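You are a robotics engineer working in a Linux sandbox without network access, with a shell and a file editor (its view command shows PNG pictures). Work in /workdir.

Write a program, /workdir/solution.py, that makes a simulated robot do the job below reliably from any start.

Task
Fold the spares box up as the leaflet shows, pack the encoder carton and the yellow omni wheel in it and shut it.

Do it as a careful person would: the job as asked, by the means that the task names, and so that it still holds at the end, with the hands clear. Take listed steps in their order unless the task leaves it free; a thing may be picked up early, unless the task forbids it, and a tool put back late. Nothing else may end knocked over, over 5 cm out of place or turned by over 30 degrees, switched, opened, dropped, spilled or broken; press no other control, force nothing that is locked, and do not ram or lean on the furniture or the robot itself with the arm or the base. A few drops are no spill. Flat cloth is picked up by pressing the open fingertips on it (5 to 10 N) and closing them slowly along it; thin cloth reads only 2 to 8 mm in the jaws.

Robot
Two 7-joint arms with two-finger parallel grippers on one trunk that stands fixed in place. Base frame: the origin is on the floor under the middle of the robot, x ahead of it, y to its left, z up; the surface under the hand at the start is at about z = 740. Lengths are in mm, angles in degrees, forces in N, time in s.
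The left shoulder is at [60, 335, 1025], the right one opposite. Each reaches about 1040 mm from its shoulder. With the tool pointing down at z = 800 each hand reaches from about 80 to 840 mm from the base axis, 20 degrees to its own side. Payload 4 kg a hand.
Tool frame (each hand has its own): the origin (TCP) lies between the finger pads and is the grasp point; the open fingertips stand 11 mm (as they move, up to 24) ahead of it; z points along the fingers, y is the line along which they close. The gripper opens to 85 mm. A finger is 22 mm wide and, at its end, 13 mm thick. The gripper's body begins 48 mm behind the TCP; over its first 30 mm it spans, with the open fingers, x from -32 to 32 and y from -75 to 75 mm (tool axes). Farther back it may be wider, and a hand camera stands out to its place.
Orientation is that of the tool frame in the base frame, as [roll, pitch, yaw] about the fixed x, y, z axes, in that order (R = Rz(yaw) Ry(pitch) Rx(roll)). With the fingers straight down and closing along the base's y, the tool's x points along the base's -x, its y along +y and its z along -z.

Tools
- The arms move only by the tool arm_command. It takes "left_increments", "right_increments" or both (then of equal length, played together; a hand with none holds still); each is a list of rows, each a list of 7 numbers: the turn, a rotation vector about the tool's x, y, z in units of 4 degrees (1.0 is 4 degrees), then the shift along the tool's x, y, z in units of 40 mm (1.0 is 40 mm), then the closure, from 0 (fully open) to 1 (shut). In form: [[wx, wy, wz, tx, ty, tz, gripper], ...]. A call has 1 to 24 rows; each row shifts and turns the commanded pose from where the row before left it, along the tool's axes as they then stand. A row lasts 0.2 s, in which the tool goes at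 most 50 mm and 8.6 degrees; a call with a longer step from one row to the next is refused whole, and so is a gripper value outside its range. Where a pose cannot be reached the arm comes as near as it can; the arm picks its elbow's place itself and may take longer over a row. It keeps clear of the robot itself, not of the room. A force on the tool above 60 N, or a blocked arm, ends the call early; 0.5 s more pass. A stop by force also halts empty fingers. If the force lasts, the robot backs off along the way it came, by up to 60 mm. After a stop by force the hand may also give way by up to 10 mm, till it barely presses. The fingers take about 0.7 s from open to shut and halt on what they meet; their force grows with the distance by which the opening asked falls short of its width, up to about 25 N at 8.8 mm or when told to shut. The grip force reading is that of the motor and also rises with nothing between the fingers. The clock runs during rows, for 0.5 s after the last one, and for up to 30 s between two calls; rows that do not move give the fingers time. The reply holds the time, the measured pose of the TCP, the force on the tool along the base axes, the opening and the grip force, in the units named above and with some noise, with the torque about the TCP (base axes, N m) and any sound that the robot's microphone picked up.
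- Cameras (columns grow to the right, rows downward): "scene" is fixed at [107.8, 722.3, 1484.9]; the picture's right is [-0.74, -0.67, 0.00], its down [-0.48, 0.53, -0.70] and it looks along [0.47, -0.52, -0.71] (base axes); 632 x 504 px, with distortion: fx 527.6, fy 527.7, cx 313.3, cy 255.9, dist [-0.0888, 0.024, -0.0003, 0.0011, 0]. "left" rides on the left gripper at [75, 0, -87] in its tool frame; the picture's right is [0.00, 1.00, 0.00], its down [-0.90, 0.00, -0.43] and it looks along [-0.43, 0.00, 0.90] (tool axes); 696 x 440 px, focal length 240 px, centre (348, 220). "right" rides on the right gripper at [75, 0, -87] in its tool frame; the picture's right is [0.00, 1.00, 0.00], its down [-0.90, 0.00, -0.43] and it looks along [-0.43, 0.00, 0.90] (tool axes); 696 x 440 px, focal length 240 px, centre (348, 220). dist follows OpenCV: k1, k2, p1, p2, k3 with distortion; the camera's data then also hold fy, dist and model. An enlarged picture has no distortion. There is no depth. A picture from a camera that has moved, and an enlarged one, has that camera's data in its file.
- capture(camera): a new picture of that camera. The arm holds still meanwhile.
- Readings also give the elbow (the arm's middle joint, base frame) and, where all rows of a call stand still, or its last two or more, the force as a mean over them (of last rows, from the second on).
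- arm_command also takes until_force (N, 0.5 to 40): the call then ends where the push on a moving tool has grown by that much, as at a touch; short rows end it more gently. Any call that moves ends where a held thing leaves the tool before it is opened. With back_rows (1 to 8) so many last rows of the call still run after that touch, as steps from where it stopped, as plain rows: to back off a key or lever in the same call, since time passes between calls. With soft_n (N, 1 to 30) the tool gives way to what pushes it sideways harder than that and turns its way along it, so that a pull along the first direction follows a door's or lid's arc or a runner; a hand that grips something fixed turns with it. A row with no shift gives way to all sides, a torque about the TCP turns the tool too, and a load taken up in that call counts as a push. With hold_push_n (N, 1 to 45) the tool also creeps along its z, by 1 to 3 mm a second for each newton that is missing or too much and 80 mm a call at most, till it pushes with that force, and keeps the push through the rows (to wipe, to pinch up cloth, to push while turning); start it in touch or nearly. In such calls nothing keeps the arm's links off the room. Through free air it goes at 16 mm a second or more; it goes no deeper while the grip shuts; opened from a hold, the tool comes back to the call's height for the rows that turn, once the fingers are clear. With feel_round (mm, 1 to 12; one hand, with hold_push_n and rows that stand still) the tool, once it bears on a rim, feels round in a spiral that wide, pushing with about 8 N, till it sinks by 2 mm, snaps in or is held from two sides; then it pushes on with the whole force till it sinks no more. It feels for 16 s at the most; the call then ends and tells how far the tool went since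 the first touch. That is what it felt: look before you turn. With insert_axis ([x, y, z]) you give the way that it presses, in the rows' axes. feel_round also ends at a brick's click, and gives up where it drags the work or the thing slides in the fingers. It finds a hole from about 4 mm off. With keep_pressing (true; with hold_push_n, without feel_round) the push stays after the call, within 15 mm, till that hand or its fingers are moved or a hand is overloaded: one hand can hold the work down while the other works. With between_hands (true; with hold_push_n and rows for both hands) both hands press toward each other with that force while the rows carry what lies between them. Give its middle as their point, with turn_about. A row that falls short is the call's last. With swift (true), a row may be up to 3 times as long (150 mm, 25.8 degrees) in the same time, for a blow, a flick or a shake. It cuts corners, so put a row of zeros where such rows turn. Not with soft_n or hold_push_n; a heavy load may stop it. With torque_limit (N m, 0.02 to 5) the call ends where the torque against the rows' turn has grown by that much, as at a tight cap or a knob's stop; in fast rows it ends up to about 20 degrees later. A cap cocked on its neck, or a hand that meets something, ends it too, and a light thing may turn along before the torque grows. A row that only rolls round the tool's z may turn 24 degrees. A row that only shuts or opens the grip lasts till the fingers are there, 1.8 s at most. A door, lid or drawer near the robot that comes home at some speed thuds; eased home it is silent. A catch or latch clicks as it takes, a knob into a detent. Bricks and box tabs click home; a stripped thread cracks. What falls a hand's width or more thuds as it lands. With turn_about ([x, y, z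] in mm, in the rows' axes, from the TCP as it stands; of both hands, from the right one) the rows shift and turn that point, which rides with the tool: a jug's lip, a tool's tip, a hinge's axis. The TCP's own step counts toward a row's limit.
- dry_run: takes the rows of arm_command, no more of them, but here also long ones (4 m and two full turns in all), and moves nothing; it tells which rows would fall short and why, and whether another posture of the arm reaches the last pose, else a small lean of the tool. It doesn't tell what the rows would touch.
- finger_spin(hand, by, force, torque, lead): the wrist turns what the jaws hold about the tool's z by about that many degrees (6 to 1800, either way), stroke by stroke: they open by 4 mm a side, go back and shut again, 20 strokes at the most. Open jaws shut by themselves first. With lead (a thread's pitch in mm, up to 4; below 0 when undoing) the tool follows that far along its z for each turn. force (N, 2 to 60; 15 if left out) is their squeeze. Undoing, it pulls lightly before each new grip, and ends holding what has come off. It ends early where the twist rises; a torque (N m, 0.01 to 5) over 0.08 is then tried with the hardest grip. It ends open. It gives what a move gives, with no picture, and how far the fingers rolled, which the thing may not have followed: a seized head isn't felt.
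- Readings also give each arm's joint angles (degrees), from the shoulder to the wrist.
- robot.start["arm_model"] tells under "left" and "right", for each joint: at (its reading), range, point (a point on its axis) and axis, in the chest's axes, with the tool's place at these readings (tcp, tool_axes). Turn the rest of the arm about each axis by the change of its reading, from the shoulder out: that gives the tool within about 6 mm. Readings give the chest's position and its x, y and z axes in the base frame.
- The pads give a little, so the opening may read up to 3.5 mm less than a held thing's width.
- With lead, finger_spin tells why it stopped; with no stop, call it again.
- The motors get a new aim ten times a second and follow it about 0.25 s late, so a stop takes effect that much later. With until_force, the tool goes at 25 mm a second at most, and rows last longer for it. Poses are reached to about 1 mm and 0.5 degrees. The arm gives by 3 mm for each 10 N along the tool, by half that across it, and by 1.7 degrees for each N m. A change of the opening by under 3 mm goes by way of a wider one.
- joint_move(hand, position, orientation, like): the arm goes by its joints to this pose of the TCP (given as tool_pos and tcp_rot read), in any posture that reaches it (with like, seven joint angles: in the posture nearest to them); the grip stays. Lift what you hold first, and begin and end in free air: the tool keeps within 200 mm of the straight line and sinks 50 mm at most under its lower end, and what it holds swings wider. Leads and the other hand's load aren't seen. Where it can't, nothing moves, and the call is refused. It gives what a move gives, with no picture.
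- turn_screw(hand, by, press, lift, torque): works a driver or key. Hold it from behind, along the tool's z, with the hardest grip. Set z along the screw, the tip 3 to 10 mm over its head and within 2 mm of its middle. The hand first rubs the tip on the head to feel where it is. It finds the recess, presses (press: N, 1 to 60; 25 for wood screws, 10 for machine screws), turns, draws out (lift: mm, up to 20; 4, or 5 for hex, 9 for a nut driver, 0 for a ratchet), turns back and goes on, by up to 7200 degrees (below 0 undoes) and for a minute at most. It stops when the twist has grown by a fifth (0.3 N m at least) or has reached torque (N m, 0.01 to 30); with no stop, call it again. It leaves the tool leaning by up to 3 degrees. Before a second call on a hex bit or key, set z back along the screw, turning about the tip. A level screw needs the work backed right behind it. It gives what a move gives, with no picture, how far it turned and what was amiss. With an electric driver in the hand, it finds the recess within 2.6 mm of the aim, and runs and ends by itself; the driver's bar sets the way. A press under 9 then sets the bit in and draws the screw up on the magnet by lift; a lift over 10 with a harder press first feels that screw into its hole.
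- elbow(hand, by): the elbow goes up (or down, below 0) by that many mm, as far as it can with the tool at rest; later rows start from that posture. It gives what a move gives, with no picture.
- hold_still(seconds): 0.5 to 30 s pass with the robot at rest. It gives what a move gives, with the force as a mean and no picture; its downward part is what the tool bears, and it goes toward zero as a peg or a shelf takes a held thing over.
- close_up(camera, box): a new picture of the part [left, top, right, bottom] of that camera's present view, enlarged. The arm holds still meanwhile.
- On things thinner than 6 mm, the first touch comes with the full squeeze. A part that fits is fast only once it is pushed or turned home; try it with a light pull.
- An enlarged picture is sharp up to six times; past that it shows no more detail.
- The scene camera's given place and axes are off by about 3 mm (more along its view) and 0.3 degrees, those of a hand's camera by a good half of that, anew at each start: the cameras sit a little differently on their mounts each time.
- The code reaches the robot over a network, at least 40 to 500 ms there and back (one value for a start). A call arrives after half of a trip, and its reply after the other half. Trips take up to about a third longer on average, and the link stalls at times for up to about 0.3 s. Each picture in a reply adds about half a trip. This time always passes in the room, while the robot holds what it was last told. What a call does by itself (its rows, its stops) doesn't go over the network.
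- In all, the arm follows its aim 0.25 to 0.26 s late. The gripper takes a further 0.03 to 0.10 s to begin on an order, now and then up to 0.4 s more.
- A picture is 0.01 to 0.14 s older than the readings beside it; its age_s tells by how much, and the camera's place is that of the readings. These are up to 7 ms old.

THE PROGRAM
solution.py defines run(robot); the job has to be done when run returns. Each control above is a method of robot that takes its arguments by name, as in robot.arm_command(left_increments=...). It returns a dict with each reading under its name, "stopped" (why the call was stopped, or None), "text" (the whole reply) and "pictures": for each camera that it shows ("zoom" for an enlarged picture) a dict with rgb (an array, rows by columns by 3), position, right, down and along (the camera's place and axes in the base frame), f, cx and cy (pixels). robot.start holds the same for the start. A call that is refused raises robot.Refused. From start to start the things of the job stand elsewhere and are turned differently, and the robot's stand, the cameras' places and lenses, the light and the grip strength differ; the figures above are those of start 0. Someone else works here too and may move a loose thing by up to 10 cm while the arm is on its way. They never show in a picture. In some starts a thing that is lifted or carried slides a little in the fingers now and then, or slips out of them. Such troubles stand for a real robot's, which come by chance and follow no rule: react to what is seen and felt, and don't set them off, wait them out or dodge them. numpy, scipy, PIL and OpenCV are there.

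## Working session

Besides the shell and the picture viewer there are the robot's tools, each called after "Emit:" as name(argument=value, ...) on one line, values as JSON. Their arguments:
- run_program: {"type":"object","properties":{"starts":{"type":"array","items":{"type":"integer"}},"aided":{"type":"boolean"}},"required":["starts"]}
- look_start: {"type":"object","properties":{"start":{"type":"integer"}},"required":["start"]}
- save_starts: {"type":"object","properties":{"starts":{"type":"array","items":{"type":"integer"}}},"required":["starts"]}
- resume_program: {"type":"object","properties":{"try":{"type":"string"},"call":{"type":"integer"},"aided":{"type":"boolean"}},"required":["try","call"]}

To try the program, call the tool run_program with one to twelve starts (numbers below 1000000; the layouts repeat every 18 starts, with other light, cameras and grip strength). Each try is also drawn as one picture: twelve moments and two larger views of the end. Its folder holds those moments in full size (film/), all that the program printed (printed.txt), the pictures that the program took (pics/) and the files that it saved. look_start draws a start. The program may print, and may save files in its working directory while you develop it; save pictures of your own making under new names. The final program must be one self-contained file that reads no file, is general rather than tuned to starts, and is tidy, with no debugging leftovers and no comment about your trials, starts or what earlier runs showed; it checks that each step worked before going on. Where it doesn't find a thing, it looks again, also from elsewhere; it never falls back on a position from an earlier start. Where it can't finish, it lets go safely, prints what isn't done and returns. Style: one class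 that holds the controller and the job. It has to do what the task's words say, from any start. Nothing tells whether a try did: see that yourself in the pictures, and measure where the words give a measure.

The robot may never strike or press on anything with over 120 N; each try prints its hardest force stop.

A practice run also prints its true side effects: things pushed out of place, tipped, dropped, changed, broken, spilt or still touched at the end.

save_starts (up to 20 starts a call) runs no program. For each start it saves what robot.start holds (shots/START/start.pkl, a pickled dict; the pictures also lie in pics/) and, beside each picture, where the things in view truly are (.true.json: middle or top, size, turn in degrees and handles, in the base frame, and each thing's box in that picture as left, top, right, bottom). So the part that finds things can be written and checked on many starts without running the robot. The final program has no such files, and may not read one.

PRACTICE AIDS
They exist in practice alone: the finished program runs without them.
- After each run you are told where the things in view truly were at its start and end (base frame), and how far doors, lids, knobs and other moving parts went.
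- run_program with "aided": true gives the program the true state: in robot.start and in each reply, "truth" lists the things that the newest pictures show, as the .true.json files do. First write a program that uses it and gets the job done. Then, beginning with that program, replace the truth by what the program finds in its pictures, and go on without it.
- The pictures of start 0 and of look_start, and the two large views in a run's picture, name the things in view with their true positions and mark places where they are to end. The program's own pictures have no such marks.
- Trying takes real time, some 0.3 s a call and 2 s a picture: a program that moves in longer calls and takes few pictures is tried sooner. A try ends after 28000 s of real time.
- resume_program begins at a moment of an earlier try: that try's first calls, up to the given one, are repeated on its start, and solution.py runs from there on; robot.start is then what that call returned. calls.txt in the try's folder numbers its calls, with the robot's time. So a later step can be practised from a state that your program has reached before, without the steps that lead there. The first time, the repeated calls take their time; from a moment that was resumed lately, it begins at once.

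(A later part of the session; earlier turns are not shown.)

Emit:
run_program(starts=[36,37,38,40,41,43,44,45,47,48], aided=true)

```text
start 36: the program ran to its end; ended at 854 s after 415 calls; force stops 0; side effects: none; picture: runs/063_start36/film.png
truly, at the start (base frame, mm): spares box middle [445.0, 248.0, 741.0], turned -153.0 degrees; encoder carton middle [499.0, 478.0, 749.0], turned -24.0 degrees; spares box inside top [446.0, 246.0, 743.0], turned -153.0 degrees; yellow omni wheel middle [499.0, -100.0, 748.0], turned -42.0 degrees; spares box right lid wing middle [434.0, 64.0, 741.0], turned to 0.0 degrees (shut 90.0, open 0.0); spares box right back ear middle [388.0, 129.0, 741.0], turned to 0.0 degrees (shut 90.0, open 0.0); spares box lid middle [516.0, 110.0, 741.0], turned to -0.0 degrees (shut 90.0, open 0.0); spares box right side middle [352.0, 199.0, 741.0], turned to -0.0 degrees (shut 90.0, open 0.0); spares box back wall middle [482.0, 176.0, 741.0], turned to -0.0 degrees (shut 90.0, open 0.0); spares box lid flap middle [549.0, 47.0, 741.0], turned to 0.0 degrees (shut 90.0, open 0.0); spares box left front ear middle [501.0, 369.0, 741.0], turned to -0.0 degrees (shut 90.0, open 0.0); spares box right front ear middle [314.0, 273.0, 741.0], turned to -0.0 degrees (shut 90.0, open 0.0); spares box inner wall middle [384.0, 366.0, 741.0], turned to 0.0 degrees (shut 90.0, open 0.0); spares box wall top middle [396.0, 343.0, 741.0], turned to -0.0 degrees (shut 90.0, open 0.0); spares box left lid wing middle [601.0, 150.0, 741.0], turned to 0.0 degrees (shut 90.0, open 0.0); orange ball middle [488.0, -210.0, 765.0], turned 71.0 degrees
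truly, at the end (base frame, mm): spares box middle [537.0, 27.0, 741.0], turned 14.0 degrees; encoder carton middle [586.0, 35.0, 752.0], turned 104.0 degrees; spares box inside top [537.0, 28.0, 743.0], turned 14.0 degrees; yellow omni wheel middle [515.0, 25.0, 751.0], turned 2.0 degrees; spares box lid flap middle [486.0, 235.0, 800.0], turned to 22.0 degrees (shut 90.0, open 0.0); orange ball middle [488.0, -210.0, 765.0], turned 71.0 degrees; ball dish middle [488.0, -210.0, 749.0], turned -112.0 degrees; spares box left lid wing middle [429.0, 152.0, 789.0], turned to 96.1 degrees (shut 90.0, open 0.0); spares box lid middle [501.0, 173.0, 772.0], turned to -0.1 degrees (shut 90.0, open 0.0); spares box right lid wing middle [576.0, 188.0, 789.0], turned to 92.7 degrees (shut 90.0, open 0.0); spares box back wall middle [518.0, 104.0, 749.0], turned to 17.9 degrees (shut 90.0, open 0.0)
truly, parts that move: spares box right lid wing turns from 90 (shut) to 0 (open) degrees: 0 at the start, 0 to 166.6 on the way, 92.7 at the end; spares box right back ear turns from 90 (shut) to 0 (open) degrees: 0 at the start, -27.9 to 155.4 on the way, 84.1 at the end; spares box lid turns from 90 (shut) to 0 (open) degrees: -0 at the start, -2 to 13.9 on the way, -0.1 at the end; spares box right side turns from 90 (shut) to 0 (open) degrees: -0 at the start, -0 to 146.6 on the way, 89.6 at the end; spares box back wall turns from 90 (shut) to 0 (open) degrees: -0 at the start, -0.2 to 82 on the way, 17.9 at the end; spares box lid flap turns from 90 (shut) to 0 (open) degrees: 0 at the start, 0 to 97.6 on the way, 22 at the end; spares box left front ear turns from 90 (shut) to 0 (open) degrees: -0 at the start, -62.6 to 157.8 on the way, 89.6 at the end; spares box right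 front ear turns from 90 (shut) to 0 (open) degrees: -0 at the start, -27.9 to 154.1 on the way, 89.6 at the end
Stopped: it does not stay as it should. Not done: shutting the box.

start 37: the program ran to its end; ended at 662 s after 301 calls; force stops 0; side effects: none; picture: runs/063_start37/film.png
truly, at the start (base frame, mm): spares box middle [527.0, -140.0, 741.0], turned -26.0 degrees; encoder carton middle [428.0, 237.0, 749.0], turned 74.0 degrees; spares box inside top [528.0, -138.0, 743.0], turned -26.0 degrees; yellow omni wheel middle [349.0, -251.0, 748.0], turned 79.0 degrees; spares box left lid wing middle [511.0, 43.0, 741.0], turned to 0.0 degrees (shut 90.0, open 0.0); spares box lid flap middle [625.0, 64.0, 741.0], turned to 0.0 degrees (shut 90.0, open 0.0); orange ball middle [499.0, -358.0, 765.0], turned 69.0 degrees; spares box lid middle [594.0, 0.0, 741.0], turned to -0.0 degrees (shut 90.0, open 0.0); spares box left back ear middle [467.0, -23.0, 741.0], turned to 0.0 degrees (shut 90.0, open 0.0); ball dish middle [499.0, -358.0, 749.0], turned -114.0 degrees; spares box inner wall middle [470.0, -261.0, 741.0], turned to 0.0 degrees (shut 90.0, open 0.0); spares box wall top middle [481.0, -237.0, 741.0], turned to -0.0 degrees (shut 90.0, open 0.0); spares box front wall middle [493.0, -212.0, 741.0], turned to -0.0 degrees (shut 90.0, open 0.0); spares box back wall middle [562.0, -68.0, 741.0], turned to -0.0 degrees (shut 90.0, open 0.0); spares box left front ear middle [397.0, -169.0, 741.0], turned to -0.0 degrees (shut 90.0, open 0.0); spares box right front ear middle [586.0, -260.0, 741.0], turned to -0.0 degrees (shut 90.0, open 0.0)
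truly, at the end (base frame, mm): orange ball middle [499.0, -358.0, 765.0], turned 69.0 degrees; ball dish middle [499.0, -358.0, 749.0], turned -114.0 degrees; spares box back wall middle [483.0, -81.0, 765.0], turned to 87.4 degrees (shut 90.0, open 0.0)
truly, parts that move: spares box left lid wing turns from 90 (shut) to 0 (open) degrees: 0 at the start, 0 to 168.2 on the way, 93.1 at the end; spares box lid flap turns from 90 (shut) to 0 (open) degrees: 0 at the start, 0 to 106.9 on the way, 86 at the end; spares box lid turns from 90 (shut) to 0 (open) degrees: -0 at the start, -0.2 to 93.6 on the way, 93.6 at the end; spares box left back ear turns from 90 (shut) to 0 (open) degrees: 0 at the start, -27.9 to 155.8 on the way, 89.4 at the end; spares box inner wall turns from 90 (shut) to 0 (open) degrees: 0 at the start, 0 to 110 on the way, 96.4 at the end; spares box wall top turns from 90 (shut) to 0 (open) degrees: -0 at the start, -0 to 101.6 on the way, 82.6 at the end; spares box front wall turns from 90 (shut) to 0 (open) degrees: -0 at the start, -0.1 to 90.6 on the way, 89.4 at the end; spares box back wall turns from 90 (shut) to 0 (open) degrees: -0 at the start, -0.2 to 90.5 on the way, 87.4 at the end
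The box is folded, packed and shut.

start 38: the program ran to its end; ended at 540 s after 277 calls; force stops 0; side effects: none; picture: runs/063_start38/film.png
truly, at the start (base frame, mm): spares box middle [420.0, -173.0, 741.0], turned -67.0 degrees; encoder carton middle [452.0, 151.0, 749.0], turned -175.0 degrees; spares box inside top [422.0, -173.0, 743.0], turned -67.0 degrees; yellow omni wheel middle [580.0, -318.0, 748.0], turned 139.0 degrees; orange ball middle [602.0, -442.0, 765.0], turned 96.0 degrees; ball dish middle [602.0, -442.0, 749.0], turned -87.0 degrees; spares box left lid wing middle [530.0, -26.0, 741.0], turned to 0.0 degrees (shut 90.0, open 0.0); spares box left back ear middle [454.0, -46.0, 741.0], turned to 0.0 degrees (shut 90.0, open 0.0); spares box right side middle [461.0, -270.0, 741.0], turned to -0.0 degrees (shut 90.0, open 0.0); spares box right front ear middle [384.0, -302.0, 741.0], turned to -0.0 degrees (shut 90.0, open 0.0); spares box lid flap middle [629.0, -87.0, 741.0], turned to 0.0 degrees (shut 90.0, open 0.0); spares box right back ear middle [534.0, -240.0, 741.0], turned to 0.0 degrees (shut 90.0, open 0.0); spares box lid middle [564.0, -114.0, 741.0], turned to -0.0 degrees (shut 90.0, open 0.0); spares box left side middle [380.0, -76.0, 741.0], turned to -0.0 degrees (shut 90.0, open 0.0); spares box back wall middle [494.0, -143.0, 741.0], turned to -0.0 degrees (shut 90.0, open 0.0); spares box right lid wing middle [602.0, -200.0, 741.0], turned to 0.0 degrees (shut 90.0, open 0.0)
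truly, at the end (base frame, mm): spares box middle [480.0, -12.0, 741.0], turned -1.0 degrees; encoder carton middle [530.0, -9.0, 752.0], turned -91.0 degrees; spares box inside top [480.0, -10.0, 743.0], turned -1.0 degrees; yellow omni wheel middle [458.0, -8.0, 751.0], turned 139.0 degrees; orange ball middle [602.0, -442.0, 765.0], turned 96.0 degrees; ball dish middle [602.0, -442.0, 749.0], turned -87.0 degrees
truly, parts that move: spares box left lid wing turns from 90 (shut) to 0 (open) degrees: 0 at the start, 0 to 168.4 on the way, 97.8 at the end; spares box left back ear turns from 90 (shut) to 0 (open) degrees: 0 at the start, -54.1 to 155.4 on the way, 89.4 at the end; spares box right side turns from 90 (shut) to 0 (open) degrees: -0 at the start, -0 to 146.2 on the way, 89.3 at the end; spares box right front ear turns from 90 (shut) to 0 (open) degrees: -0 at the start, -27.9 to 154.3 on the way, 89.6 at the end; spares box lid flap turns from 90 (shut) to 0 (open) degrees: 0 at the start, 0 to 112.2 on the way, 86.1 at the end; spares box right back ear turns from 90 (shut) to 0 (open) degrees: 0 at the start, -27.8 to 153.3 on the way, 89.4 at the end; spares box lid turns from 90 (shut) to 0 (open) degrees: -0 at the start, -0.2 to 93.5 on the way, 93.5 at the end; spares box left side turns from 90 (shut) to 0 (open) degrees: -0 at the start, -0 to 153.4 on the way, 89.8 at the end
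The box is folded, packed and shut.

start 40: the program ran to its end; ended at 517 s after 256 calls; force stops 0; side effects: none; picture: runs/063_start40/film.png
truly, at the start (base frame, mm): spares box middle [522.0, 66.0, 741.0], turned -26.0 degrees; encoder carton middle [387.0, 325.0, 749.0], turned 167.0 degrees; spares box inside top [522.0, 67.0, 743.0], turned -26.0 degrees; yellow omni wheel middle [442.0, -159.0, 748.0], turned 131.0 degrees; spares box left lid wing middle [507.0, 249.0, 741.0], turned to 0.0 degrees (shut 90.0, open 0.0); spares box lid flap middle [621.0, 269.0, 741.0], turned to 0.0 degrees (shut 90.0, open 0.0); spares box lid middle [590.0, 205.0, 741.0], turned to -0.0 degrees (shut 90.0, open 0.0); spares box inner wall middle [463.0, -54.0, 741.0], turned to 0.0 degrees (shut 90.0, open 0.0); spares box left back ear middle [463.0, 184.0, 741.0], turned to 0.0 degrees (shut 90.0, open 0.0); spares box wall top middle [475.0, -30.0, 741.0], turned to -0.0 degrees (shut 90.0, open 0.0); spares box front wall middle [486.0, -6.0, 741.0], turned to -0.0 degrees (shut 90.0, open 0.0); spares box back wall middle [557.0, 138.0, 741.0], turned to -0.0 degrees (shut 90.0, open 0.0); spares box right front ear middle [580.0, -54.0, 741.0], turned to -0.0 degrees (shut 90.0, open 0.0); spares box left front ear middle [391.0, 38.0, 741.0], turned to -0.0 degrees (shut 90.0, open 0.0); spares box right lid wing middle [675.0, 166.0, 741.0], turned to 0.0 degrees (shut 90.0, open 0.0); orange ball middle [530.0, -352.0, 765.0], turned 123.0 degrees
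truly, at the end (base frame, mm): spares box middle [481.0, 15.0, 741.0], turned 0.0 degrees; encoder carton middle [532.0, 19.0, 752.0], turned -90.0 degrees; spares box inside top [481.0, 17.0, 743.0], turned 0.0 degrees; yellow omni wheel middle [461.0, 19.0, 751.0], turned 132.0 degrees; orange ball middle [530.0, -352.0, 765.0], turned 123.0 degrees; ball dish middle [530.0, -352.0, 749.0], turned -60.0 degrees
truly, parts that move: spares box left lid wing turns from 90 (shut) to 0 (open) degrees: 0 at the start, 0 to 168.1 on the way, 97.5 at the end; spares box lid flap turns from 90 (shut) to 0 (open) degrees: 0 at the start, 0 to 108.4 on the way, 85.9 at the end; spares box lid turns from 90 (shut) to 0 (open) degrees: -0 at the start, -0.2 to 93.8 on the way, 93.8 at the end; spares box inner wall turns from 90 (shut) to 0 (open) degrees: 0 at the start, 0 to 110.4 on the way, 97.8 at the end; spares box left back ear turns from 90 (shut) to 0 (open) degrees: 0 at the start, -39 to 154.5 on the way, 89.4 at the end; spares box wall top turns from 90 (shut) to 0 (open) degrees: -0 at the start, -0 to 101 on the way, 81.2 at the end; spares box front wall turns from 90 (shut) to 0 (open) degrees: -0 at the start, -0.1 to 90.6 on the way, 89.4 at the end; spares box back wall turns from 90 (shut) to 0 (open) degrees: -0 at the start, -0.2 to 90.5 on the way, 87.4 at the end
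The box is folded, packed and shut.

start 41: the program ran to its end; ended at 585 s after 274 calls; force stops 0; side effects: none; picture: runs/063_start41/film.png
truly, at the start (base frame, mm): spares box middle [460.0, -23.0, 741.0], turned -35.0 degrees; encoder carton middle [457.0, 270.0, 749.0], turned -50.0 degrees; spares box inside top [461.0, -22.0, 743.0], turned -35.0 degrees; yellow omni wheel middle [368.0, -185.0, 748.0], turned 44.0 degrees; spares box left lid wing middle [473.0, 160.0, 741.0], turned to 0.0 degrees (shut 90.0, open 0.0); spares box lid flap middle [589.0, 162.0, 741.0], turned to 0.0 degrees (shut 90.0, open 0.0); spares box lid middle [549.0, 104.0, 741.0], turned to -0.0 degrees (shut 90.0, open 0.0); spares box left back ear middle [419.0, 102.0, 741.0], turned to 0.0 degrees (shut 90.0, open 0.0); spares box back wall middle [506.0, 42.0, 741.0], turned to -0.0 degrees (shut 90.0, open 0.0); orange ball middle [498.0, -363.0, 765.0], turned 57.0 degrees; spares box right lid wing middle [627.0, 52.0, 741.0], turned to 0.0 degrees (shut 90.0, open 0.0); spares box left side middle [373.0, 37.0, 741.0], turned to -0.0 degrees (shut 90.0, open 0.0); spares box right front ear middle [498.0, -151.0, 741.0], turned to -0.0 degrees (shut 90.0, open 0.0); ball dish middle [498.0, -363.0, 749.0], turned -126.0 degrees; spares box inner wall middle [383.0, -133.0, 741.0], turned to 0.0 degrees (shut 90.0, open 0.0); spares box wall top middle [398.0, -111.0, 741.0], turned to -0.0 degrees (shut 90.0, open 0.0)
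truly, at the end (base frame, mm): spares box middle [481.0, -1.0, 741.0], turned -2.0 degrees; encoder carton middle [531.0, -1.0, 752.0], turned 88.0 degrees; spares box inside top [481.0, 1.0, 743.0], turned -2.0 degrees; yellow omni wheel middle [461.0, 3.0, 751.0], turned 42.0 degrees; orange ball middle [498.0, -363.0, 765.0], turned 57.0 degrees; ball dish middle [498.0, -363.0, 749.0], turned -126.0 degrees
truly, parts that move: spares box left lid wing turns from 90 (shut) to 0 (open) degrees: 0 at the start, 0 to 165.1 on the way, 95.7 at the end; spares box lid flap turns from 90 (shut) to 0 (open) degrees: 0 at the start, 0 to 106.5 on the way, 85.6 at the end; spares box lid turns from 90 (shut) to 0 (open) degrees: -0 at the start, -0.3 to 94 on the way, 94 at the end; spares box left back ear turns from 90 (shut) to 0 (open) degrees: 0 at the start, -49 to 156.5 on the way, 89.4 at the end; spares box back wall turns from 90 (shut) to 0 (open) degrees: -0 at the start, -0.2 to 90.5 on the way, 87.4 at the end; spares box right lid wing turns from 90 (shut) to 0 (open) degrees: 0 at the start, 0 to 167.5 on the way, 92.4 at the end; spares box left side turns from 90 (shut) to 0 (open) degrees: -0 at the start, -0 to 151.9 on the way, 89.8 at the end; spares box right front ear turns from 90 (shut) to 0 (open) degrees: -0 at the start, -27.9 to 151.9 on the way, 89.6 at the end
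The box is folded, packed and shut.

start 43: the program ran to its end; ended at 66 s after 36 calls; force stops 0; side effects: pk wheel on the floor; pk wheel was dropped, not set down; picture: runs/063_start43/film.png
truly, at the start (base frame, mm): spares box middle [656.0, 59.0, 741.0], turned 56.0 degrees; encoder carton middle [481.0, 332.0, 749.0], turned -78.0 degrees; spares box inside top [654.0, 59.0, 743.0], turned 56.0 degrees; yellow omni wheel middle [442.0, -59.0, 748.0], turned -113.0 degrees; spares box left side middle [597.0, -29.0, 741.0], turned to -0.0 degrees (shut 90.0, open 0.0); orange ball middle [631.0, -234.0, 765.0], turned 126.0 degrees; spares box left back ear middle [531.0, 16.0, 741.0], turned to 0.0 degrees (shut 90.0, open 0.0); spares box left front ear middle [665.0, -75.0, 741.0], turned to -0.0 degrees (shut 90.0, open 0.0); ball dish middle [631.0, -234.0, 749.0], turned -57.0 degrees; spares box left lid wing middle [472.0, 69.0, 741.0], turned to 0.0 degrees (shut 90.0, open 0.0); spares box right lid wing middle [577.0, 225.0, 741.0], turned to 0.0 degrees (shut 90.0, open 0.0); spares box back wall middle [589.0, 103.0, 741.0], turned to -0.0 degrees (shut 90.0, open 0.0); spares box front wall middle [722.0, 14.0, 741.0], turned to -0.0 degrees (shut 90.0, open 0.0); spares box wall top middle [744.0, -1.0, 741.0], turned to -0.0 degrees (shut 90.0, open 0.0); spares box lid flap middle [468.0, 185.0, 741.0], turned to 0.0 degrees (shut 90.0, open 0.0); spares box right back ear middle [648.0, 190.0, 741.0], turned to 0.0 degrees (shut 90.0, open 0.0)
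truly, at the end (base frame, mm): spares box middle [656.0, 59.0, 741.0], turned 56.0 degrees; encoder carton middle [481.0, 332.0, 749.0], turned -78.0 degrees; spares box inside top [654.0, 59.0, 743.0], turned 56.0 degrees; yellow omni wheel middle [343.0, -300.0, 8.0], turned -115.0 degrees; spares box lid flap middle [468.0, 185.0, 741.0], turned to 0.0 degrees (shut 90.0, open 0.0); spares box right lid wing middle [577.0, 225.0, 741.0], turned to 0.0 degrees (shut 90.0, open 0.0); orange ball middle [631.0, -234.0, 765.0], turned 126.0 degrees; ball dish middle [631.0, -234.0, 749.0], turned -57.0 degrees; spares box lid middle [527.0, 145.0, 741.0], turned to -0.0 degrees (shut 90.0, open 0.0); spares box right back ear middle [648.0, 190.0, 741.0], turned to 0.0 degrees (shut 90.0, open 0.0)
truly, parts that move: spares box left side turns from 90 (shut) to 0 (open) degrees: -0 at the start, -0 to -0 on the way, -0 at the end; spares box left back ear turns from 90 (shut) to 0 (open) degrees: 0 at the start, 0 to 0 on the way, 0 at the end; spares box left front ear turns from 90 (shut) to 0 (open) degrees: -0 at the start, -0 to -0 on the way, -0 at the end; spares box left lid wing turns from 90 (shut) to 0 (open) degrees: 0 at the start, 0 to 0 on the way, 0 at the end; spares box right lid wing turns from 90 (shut) to 0 (open) degrees: 0 at the start, 0 to 0 on the way, 0 at the end; spares box back wall turns from 90 (shut) to 0 (open) degrees: -0 at the start, -0 to -0 on the way, -0 at the end; spares box front wall turns from 90 (shut) to 0 (open) degrees: -0 at the start, -0 to -0 on the way, -0 at the end; spares box wall top turns from 90 (shut) to 0 (open) degrees: -0 at the start, -0 to -0 on the way, -0 at the end
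Stopped: the omni wheel is not to be seen. Not done: laying the blank out, folding the sides up, folding the ears in, locking the front wall, folding the wings and the flap, raising the back wall, packing the carton, packing the wheel, shutting the box.

start 44: the program ran to its end; ended at 575 s after 280 calls; force stops 0; side effects: none; picture: runs/063_start44/film.png
truly, at the start (base frame, mm): spares box middle [518.0, -120.0, 741.0], turned -106.0 degrees; encoder carton middle [397.0, 139.0, 749.0], turned -121.0 degrees; spares box inside top [520.0, -120.0, 743.0], turned -106.0 degrees; yellow omni wheel middle [491.0, -352.0, 748.0], turned -141.0 degrees; spares box left front ear middle [469.0, 4.0, 741.0], turned to -0.0 degrees (shut 90.0, open 0.0); spares box left side middle [548.0, -19.0, 741.0], turned to -0.0 degrees (shut 90.0, open 0.0); spares box wall top middle [416.0, -89.0, 741.0], turned to -0.0 degrees (shut 90.0, open 0.0); spares box inner wall middle [390.0, -82.0, 741.0], turned to 0.0 degrees (shut 90.0, open 0.0); spares box front wall middle [441.0, -97.0, 741.0], turned to -0.0 degrees (shut 90.0, open 0.0); spares box left back ear middle [624.0, -42.0, 741.0], turned to 0.0 degrees (shut 90.0, open 0.0); spares box right side middle [489.0, -221.0, 741.0], turned to -0.0 degrees (shut 90.0, open 0.0); spares box right front ear middle [410.0, -197.0, 741.0], turned to -0.0 degrees (shut 90.0, open 0.0); spares box back wall middle [595.0, -142.0, 741.0], turned to -0.0 degrees (shut 90.0, open 0.0); spares box right back ear middle [565.0, -243.0, 741.0], turned to 0.0 degrees (shut 90.0, open 0.0); spares box left lid wing middle [696.0, -74.0, 741.0], turned to 0.0 degrees (shut 90.0, open 0.0); spares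 box right lid wing middle [643.0, -254.0, 741.0], turned to 0.0 degrees (shut 90.0, open 0.0)
truly, at the end (base frame, mm): orange ball middle [662.0, -477.0, 765.0], turned 131.0 degrees; ball dish middle [662.0, -477.0, 749.0], turned -52.0 degrees
truly, parts that move: spares box left front ear turns from 90 (shut) to 0 (open) degrees: -0 at the start, -27.3 to 156.4 on the way, 89.6 at the end; spares box left side turns from 90 (shut) to 0 (open) degrees: -0 at the start, -0 to 146 on the way, 89.5 at the end; spares box wall top turns from 90 (shut) to 0 (open) degrees: -0 at the start, -0 to 100.1 on the way, 82.6 at the end; spares box inner wall turns from 90 (shut) to 0 (open) degrees: 0 at the start, -0.9 to 109.9 on the way, 96.5 at the end; spares box front wall turns from 90 (shut) to 0 (open) degrees: -0 at the start, -0.1 to 89.9 on the way, 89.4 at the end; spares box left back ear turns from 90 (shut) to 0 (open) degrees: 0 at the start, -27.2 to 159.3 on the way, 89.4 at the end; spares box right side turns from 90 (shut) to 0 (open) degrees: -0 at the start, -0 to 153.2 on the way, 89.8 at the end; spares box right front ear turns from 90 (shut) to 0 (open) degrees: -0 at the start, -53.5 to 156.8 on the way, 89.6 at the end
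The box is folded, packed and shut.

start 45: the program ran to its end; ended at 585 s after 265 calls; force stops 0; side effects: none; picture: runs/063_start45/film.png
truly, at the start (base frame, mm): spares box middle [458.0, 42.0, 741.0], turned 43.0 degrees; encoder carton middle [577.0, 262.0, 749.0], turned 116.0 degrees; spares box inside top [457.0, 43.0, 743.0], turned 43.0 degrees; yellow omni wheel middle [354.0, -183.0, 748.0], turned 53.0 degrees; spares box left front ear middle [439.0, -90.0, 741.0], turned to -0.0 degrees (shut 90.0, open 0.0); spares box right lid wing middle [418.0, 221.0, 741.0], turned to 0.0 degrees (shut 90.0, open 0.0); spares box right back ear middle [480.0, 172.0, 741.0], turned to 0.0 degrees (shut 90.0, open 0.0); spares box left side middle [382.0, -30.0, 741.0], turned to -0.0 degrees (shut 90.0, open 0.0); spares box wall top middle [532.0, -36.0, 741.0], turned to -0.0 degrees (shut 90.0, open 0.0); spares box inner wall middle [550.0, -55.0, 741.0], turned to -0.0 degrees (shut 90.0, open 0.0); spares box front wall middle [514.0, -16.0, 741.0], turned to -0.0 degrees (shut 90.0, open 0.0); spares box right side middle [535.0, 115.0, 741.0], turned to -0.0 degrees (shut 90.0, open 0.0); spares box lid middle [352.0, 155.0, 741.0], turned to -0.0 degrees (shut 90.0, open 0.0); spares box back wall middle [403.0, 101.0, 741.0], turned to -0.0 degrees (shut 90.0, open 0.0); spares box lid flap middle [303.0, 206.0, 741.0], turned to 0.0 degrees (shut 90.0, open 0.0); spares box left back ear middle [327.0, 28.0, 741.0], turned to 0.0 degrees (shut 90.0, open 0.0)
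truly, at the end (base frame, mm): spares box middle [479.0, 4.0, 741.0], turned -1.0 degrees; encoder carton middle [529.0, 5.0, 752.0], turned 90.0 degrees; spares box inside top [479.0, 6.0, 743.0], turned -1.0 degrees; yellow omni wheel middle [457.0, 8.0, 751.0], turned 54.0 degrees; orange ball middle [549.0, -386.0, 765.0], turned 115.0 degrees; ball dish middle [549.0, -386.0, 749.0], turned -68.0 degrees
truly, parts that move: spares box left front ear turns from 90 (shut) to 0 (open) degrees: -0 at the start, -50.7 to 157.1 on the way, 89.6 at the end; spares box right lid wing turns from 90 (shut) to 0 (open) degrees: 0 at the start, 0 to 166.2 on the way, 91.6 at the end; spares box right back ear turns from 90 (shut) to 0 (open) degrees: 0 at the start, -27.9 to 156.2 on the way, 89.4 at the end; spares box left side turns from 90 (shut) to 0 (open) degrees: -0 at the start, -0 to 152.4 on the way, 89.9 at the end; spares box wall top turns from 90 (shut) to 0 (open) degrees: -0 at the start, -0 to 100.8 on the way, 81.6 at the end; spares box inner wall turns from 90 (shut) to 0 (open) degrees: -0 at the start, -1 to 110.2 on the way, 97.5 at the end; spares box front wall turns from 90 (shut) to 0 (open) degrees: -0 at the start, -0.1 to 90.6 on the way, 89.4 at the end; spares box right side turns from 90 (shut) to 0 (open) degrees: -0 at the start, -0 to 146.6 on the way, 89.9 at the end
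The box is folded, packed and shut.

start 47: the program ran to its end; ended at 520 s after 264 calls; force stops 0; side effects: none; picture: runs/063_start47/film.png
truly, at the start (base frame, mm): spares box middle [634.0, -141.0, 741.0], turned 171.0 degrees; encoder carton middle [490.0, 129.0, 749.0], turned 128.0 degrees; spares box inside top [634.0, -143.0, 743.0], turned 171.0 degrees; yellow omni wheel middle [428.0, -453.0, 748.0], turned -144.0 degrees; orange ball middle [565.0, -462.0, 765.0], turned 126.0 degrees; spares box lid flap middle [599.0, -364.0, 741.0], turned to 0.0 degrees (shut 90.0, open 0.0); spares box lid middle [610.0, -294.0, 741.0], turned to -0.0 degrees (shut 90.0, open 0.0); spares box right lid wing middle [517.0, -282.0, 741.0], turned to 0.0 degrees (shut 90.0, open 0.0); ball dish middle [565.0, -462.0, 749.0], turned -57.0 degrees; spares box back wall middle [622.0, -220.0, 741.0], turned to -0.0 degrees (shut 90.0, open 0.0); spares box left lid wing middle [702.0, -312.0, 741.0], turned to 0.0 degrees (shut 90.0, open 0.0); spares box right back ear middle [518.0, -203.0, 741.0], turned to 0.0 degrees (shut 90.0, open 0.0); spares box left back ear middle [725.0, -236.0, 741.0], turned to 0.0 degrees (shut 90.0, open 0.0); spares box right side middle [531.0, -124.0, 741.0], turned to -0.0 degrees (shut 90.0, open 0.0); spares box right front ear middle [544.0, -43.0, 741.0], turned to -0.0 degrees (shut 90.0, open 0.0); spares box left side middle [738.0, -158.0, 741.0], turned to -0.0 degrees (shut 90.0, open 0.0)
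truly, at the end (base frame, mm): spares box inside top [516.0, 2.0, 743.0], turned -179.0 degrees; orange ball middle [565.0, -462.0, 765.0], turned 126.0 degrees; ball dish middle [565.0, -462.0, 749.0], turned -57.0 degrees
truly, parts that move: spares box lid flap turns from 90 (shut) to 0 (open) degrees: 0 at the start, 0 to 110.4 on the way, 86.9 at the end; spares box lid turns from 90 (shut) to 0 (open) degrees: -0 at the start, -0.2 to 92.7 on the way, 92.7 at the end; spares box right lid wing turns from 90 (shut) to 0 (open) degrees: 0 at the start, 0 to 166.9 on the way, 96.6 at the end; spares box back wall turns from 90 (shut) to 0 (open) degrees: -0 at the start, -0.2 to 90.5 on the way, 87.3 at the end; spares box left lid wing turns from 90 (shut) to 0 (open) degrees: 0 at the start, 0 to 163.9 on the way, 90 at the end; spares box right back ear turns from 90 (shut) to 0 (open) degrees: 0 at the start, -61.3 to 156.2 on the way, 89.4 at the end; spares box left back ear turns from 90 (shut) to 0 (open) degrees: 0 at the start, -25.2 to 156.3 on the way, 89.4 at the end; spares box right side turns from 90 (shut) to 0 (open) degrees: -0 at the start, -0.1 to 155.5 on the way, 89.9 at the end
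The box is folded, packed and shut.

start 48: the program ran to its end; ended at 526 s after 251 calls; force stops 0; side effects: none; picture: runs/063_start48/film.png
truly, at the start (base frame, mm): spares box middle [390.0, -86.0, 741.0], turned -3.0 degrees; encoder carton middle [376.0, 287.0, 749.0], turned 90.0 degrees; spares box inside top [390.0, -84.0, 743.0], turned -3.0 degrees; yellow omni wheel middle [381.0, -317.0, 748.0], turned 135.0 degrees; spares box right lid wing middle [492.0, 67.0, 741.0], turned to 0.0 degrees (shut 90.0, open 0.0); spares box lid flap middle [402.0, 140.0, 741.0], turned to 0.0 degrees (shut 90.0, open 0.0); orange ball middle [497.0, -328.0, 765.0], turned 92.0 degrees; spares box lid middle [398.0, 69.0, 741.0], turned to -0.0 degrees (shut 90.0, open 0.0); spares box right back ear middle [499.0, -12.0, 741.0], turned to 0.0 degrees (shut 90.0, open 0.0); ball dish middle [497.0, -328.0, 749.0], turned -91.0 degrees; spares box right front ear middle [491.0, -173.0, 741.0], turned to -0.0 degrees (shut 90.0, open 0.0); spares box inner wall middle [383.0, -219.0, 741.0], turned to 0.0 degrees (shut 90.0, open 0.0); spares box wall top middle [384.0, -193.0, 741.0], turned to -0.0 degrees (shut 90.0, open 0.0); spares box front wall middle [386.0, -166.0, 741.0], turned to -0.0 degrees (shut 90.0, open 0.0); spares box back wall middle [394.0, -6.0, 741.0], turned to -0.0 degrees (shut 90.0, open 0.0); spares box right side middle [495.0, -91.0, 741.0], turned to -0.0 degrees (shut 90.0, open 0.0)
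truly, at the end (base frame, mm): spares box middle [468.0, -28.0, 741.0], turned -1.0 degrees; encoder carton middle [519.0, -27.0, 752.0], turned 89.0 degrees; spares box inside top [468.0, -26.0, 743.0], turned -1.0 degrees; yellow omni wheel middle [447.0, -28.0, 751.0], turned 90.0 degrees; orange ball middle [497.0, -328.0, 765.0], turned 92.0 degrees; ball dish middle [497.0, -328.0, 749.0], turned -91.0 degrees; spares box wall top middle [468.0, -82.0, 789.0], turned to 82.5 degrees (shut 90.0, open 0.0); spares box front wall middle [468.0, -85.0, 765.0], turned to 89.4 degrees (shut 90.0, open 0.0)
truly, parts that move: spares box right lid wing turns from 90 (shut) to 0 (open) degrees: 0 at the start, 0 to 168.3 on the way, 92.3 at the end; spares box lid flap turns from 90 (shut) to 0 (open) degrees: 0 at the start, 0 to 108.7 on the way, 85 at the end; spares box lid turns from 90 (shut) to 0 (open) degrees: -0 at the start, -0.2 to 94.6 on the way, 94.6 at the end; spares box right back ear turns from 90 (shut) to 0 (open) degrees: 0 at the start, -27.9 to 156 on the way, 89.4 at the end; spares box right front ear turns from 90 (shut) to 0 (open) degrees: -0 at the start, -27.9 to 155.6 on the way, 89.6 at the end; spares box inner wall turns from 90 (shut) to 0 (open) degrees: 0 at the start, 0 to 109.6 on the way, 96.6 at the end; spares box wall top turns from 90 (shut) to 0 (open) degrees: -0 at the start, -0 to 105.7 on the way, 82.5 at the end; spares box front wall turns from 90 (shut) to 0 (open) degrees: -0 at the start, -0.1 to 90.6 on the way, 89.4 at the end
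The box is folded, packed and shut.
```

```bash
cd /workdir; python3 dev/sum.py 063 | sed -E 's/E[+-]{2}=8[0-9]\/8[0-9] //g'
```

```text
## 063_start36 Stopped: it does not stay as it should. Not done: shutting the box.
    cal [468.5 46.9 449.3] 174s S-=92/91 S+=87/86 front=27/30 top=34 inner=27/2 W+=94/93 W-=97/96 flap=48/48 back=35/36 lid=3/1 [245 heard: thud', 'stopped in row 20 (left hand): the held thing left the ] e=None e=None 
    RETRY place_carton () 1
    lid=15/-0 e(-18.4,20.) 
    RETRY place_carton () 2
    e(-19.6,40.4) e(-17.3,34.2) e(-15.2,34.4) e(-15.6,34.7) e(-13.1,33.5) e(-13.6,33.) e(-14.6,36.) e(20.4,-4.6) e(49.3,-3.8) o(-22.2,2.8) flap=26 back=14/18 lid=4/-0 
    376 shut False 4 {'back': 17.7, 'lid': -0.1, 'flap': 22.0}
    
    RETRY shut () 1
    flap=26 back=14/18 lid=5/-0 
    393 shut False 5 {'back': 17.9, 'lid': -0.1, 'flap': 22.0}
    
    RETRY shut () 2
    flap=26 back=15/18 lid=4 
    410 shut False 4 {'back': 17.9, 'lid': -0.1, 'flap': 22.0}
   
## 063_start37 The box is folded, packed and shut.
    cal [468.3 -22.5 -85.3] 175s S-=90/89 S+=87/86 front=25/29 top=33 inner=27/3 ERR@168[ 0.4 -4.2 -0.1] W+=94/94 W-=97/96 flap=47/47 back=36/36 lid=2/1 e(22.1,2.5) e(49.8,2.6) o(-20.,5.) 
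    296 shut True 90 {'back': 87.4, 'lid': 93.6, 'flap': 86.0}
   
## 063_start38 The box is folded, packed and shut.
    cal [468.5 -4.3 89.7] 100s S-=90/89 S+=86/85 front=27/31 top=32/52 inner=28/3 W+=93/92 W-=100/98 flap=47/47 back=34/34 lid=6/6 e(20.6,3.3) e(49.9,3.3) o(-21.6,3.4) 
    272 shut True 91 {'back': 87.4, 'lid': 93.5, 'flap': 86.1}
   
## 063_start40 The box is folded, packed and shut.
    cal [473.3 21.1 91.2] 81s S-=88/87 S+=87/85 front=27/30 top=31 inner=29/3 W+=93/92 W-=99/98 flap=49/47 back=35/36 lid=3/1 e(20.6,0.8) e(50.9,1.7) o(-20.5,3.7) 
    251 shut True 92 {'back': 87.4, 'lid': 93.8, 'flap': 85.9}
   
## 063_start41 The box is folded, packed and shut.
    cal [471.1  2.7 89.6] 124s S-=89/88 S+=87/85 front=0/0 top=3/9 inner=7 
    RETRY crease_front () 1
    front=27/31 top=32 inner=27/2 W+=94/93 W-=97/96 flap=49/47 back=34/36 lid=4/1 e(22.1,2.) e(49.4,2.4) o(-20.3,3.3) 
    269 shut True 92 {'back': 87.4, 'lid': 94.0, 'flap': 85.6}
   
## 063_start43 Stopped: the omni wheel is not to be seen. Not done: laying the blank 
    [20 heard: thud']] o=None
## 063_start44 The box is folded, packed and shut.
    cal [503.1 -15.5 269.9] 126s S-=90/89 S-=80/89 S+=87/85 front=-0/-0 top=7/11 inner=6 
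    RETRY crease_front () 1
    front=26/31 top=34 inner=25/2 W+=93/92 W-=99/97 flap=46/46 back=35/37 lid=3/1 e(21.4,-0.2) e(49.9,-0.2) o(-20.8,1.6) 
    275 shut True 92 {'back': 87.5, 'lid': 94.4, 'flap': 85.3}
   
## 063_start45 The box is folded, packed and shut.
    cal [469.9  5.1 89.7] 105s S-=90/89 S+=87/86 front=0/-0 top=5/13 inner=7 
    RETRY crease_front () 1
    front=29/32 top=30 inner=28/2 W+=93/92 W-=98/97 flap=48/47 back=36/36 lid=2/1 e(23.7,0.4) e(50.8,1.4) o(-22.,3.6) 
    260 shut True 92 {'back': 87.5, 'lid': 94.5, 'flap': 85.2}
   
## 063_start47 The box is folded, packed and shut.
    cal [503.3 -2.6 270. ] 87s S-=91/90 S+=86/84 front=24/28 top=32 inner=25/2 W+=91/90 W-=98/97 flap=47/46 back=35/36 lid=2/1 e(21.2,2.4) e(50.,1.3) o(-22.4,1.7) 
    259 shut True 90 {'back': 87.3, 'lid': 92.7, 'flap': 86.9}
   
## 063_start48 The box is folded, packed and shut.
    cal [457.1 -24.9 89.5] 78s S-=89/88 S-=78/88 S+=86/86 front=27/30 top=33 inner=28/3 W+=94/93 W-=99/98 flap=46/46 back=35/36 lid=2/1 e(20.7,3.3) e(49.9,3.1) o(-21.8,1.9) 
    246 shut True 93 {'back': 87.5, 'lid': 94.6, 'flap': 85.0}
   
```

```bash
cd /workdir; ls; ls runs | tail -15; wc -l dev/main.py; cat runs/063_start43/log.txt | head -60
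```

```text
dev
pics
runs
shots
solution.py
start0
tmp
061_start35
062_start10
062_start17
062_start3
062_start35
063_start36
063_start37
063_start38
063_start40
063_start41
063_start43
063_start44
063_start45
063_start47
063_start48
1303 dev/main.py
== step 0 lay_out from call 0
10 plan [654.5  58.1 146.1] [492.2 -26.  146.1] [450. -50.  90.] 1.9
13 omni wheel [443.  -60.3 132.5  45.7] ([442.0, -59.0, 748.0], -113.0) [-216.1  109.6]
   !! 20 47.3 ['heard: thud']
24 omni wheel None ([343.0, -300.0, 8.0], -115.0) False
cpu 7.735840683
```

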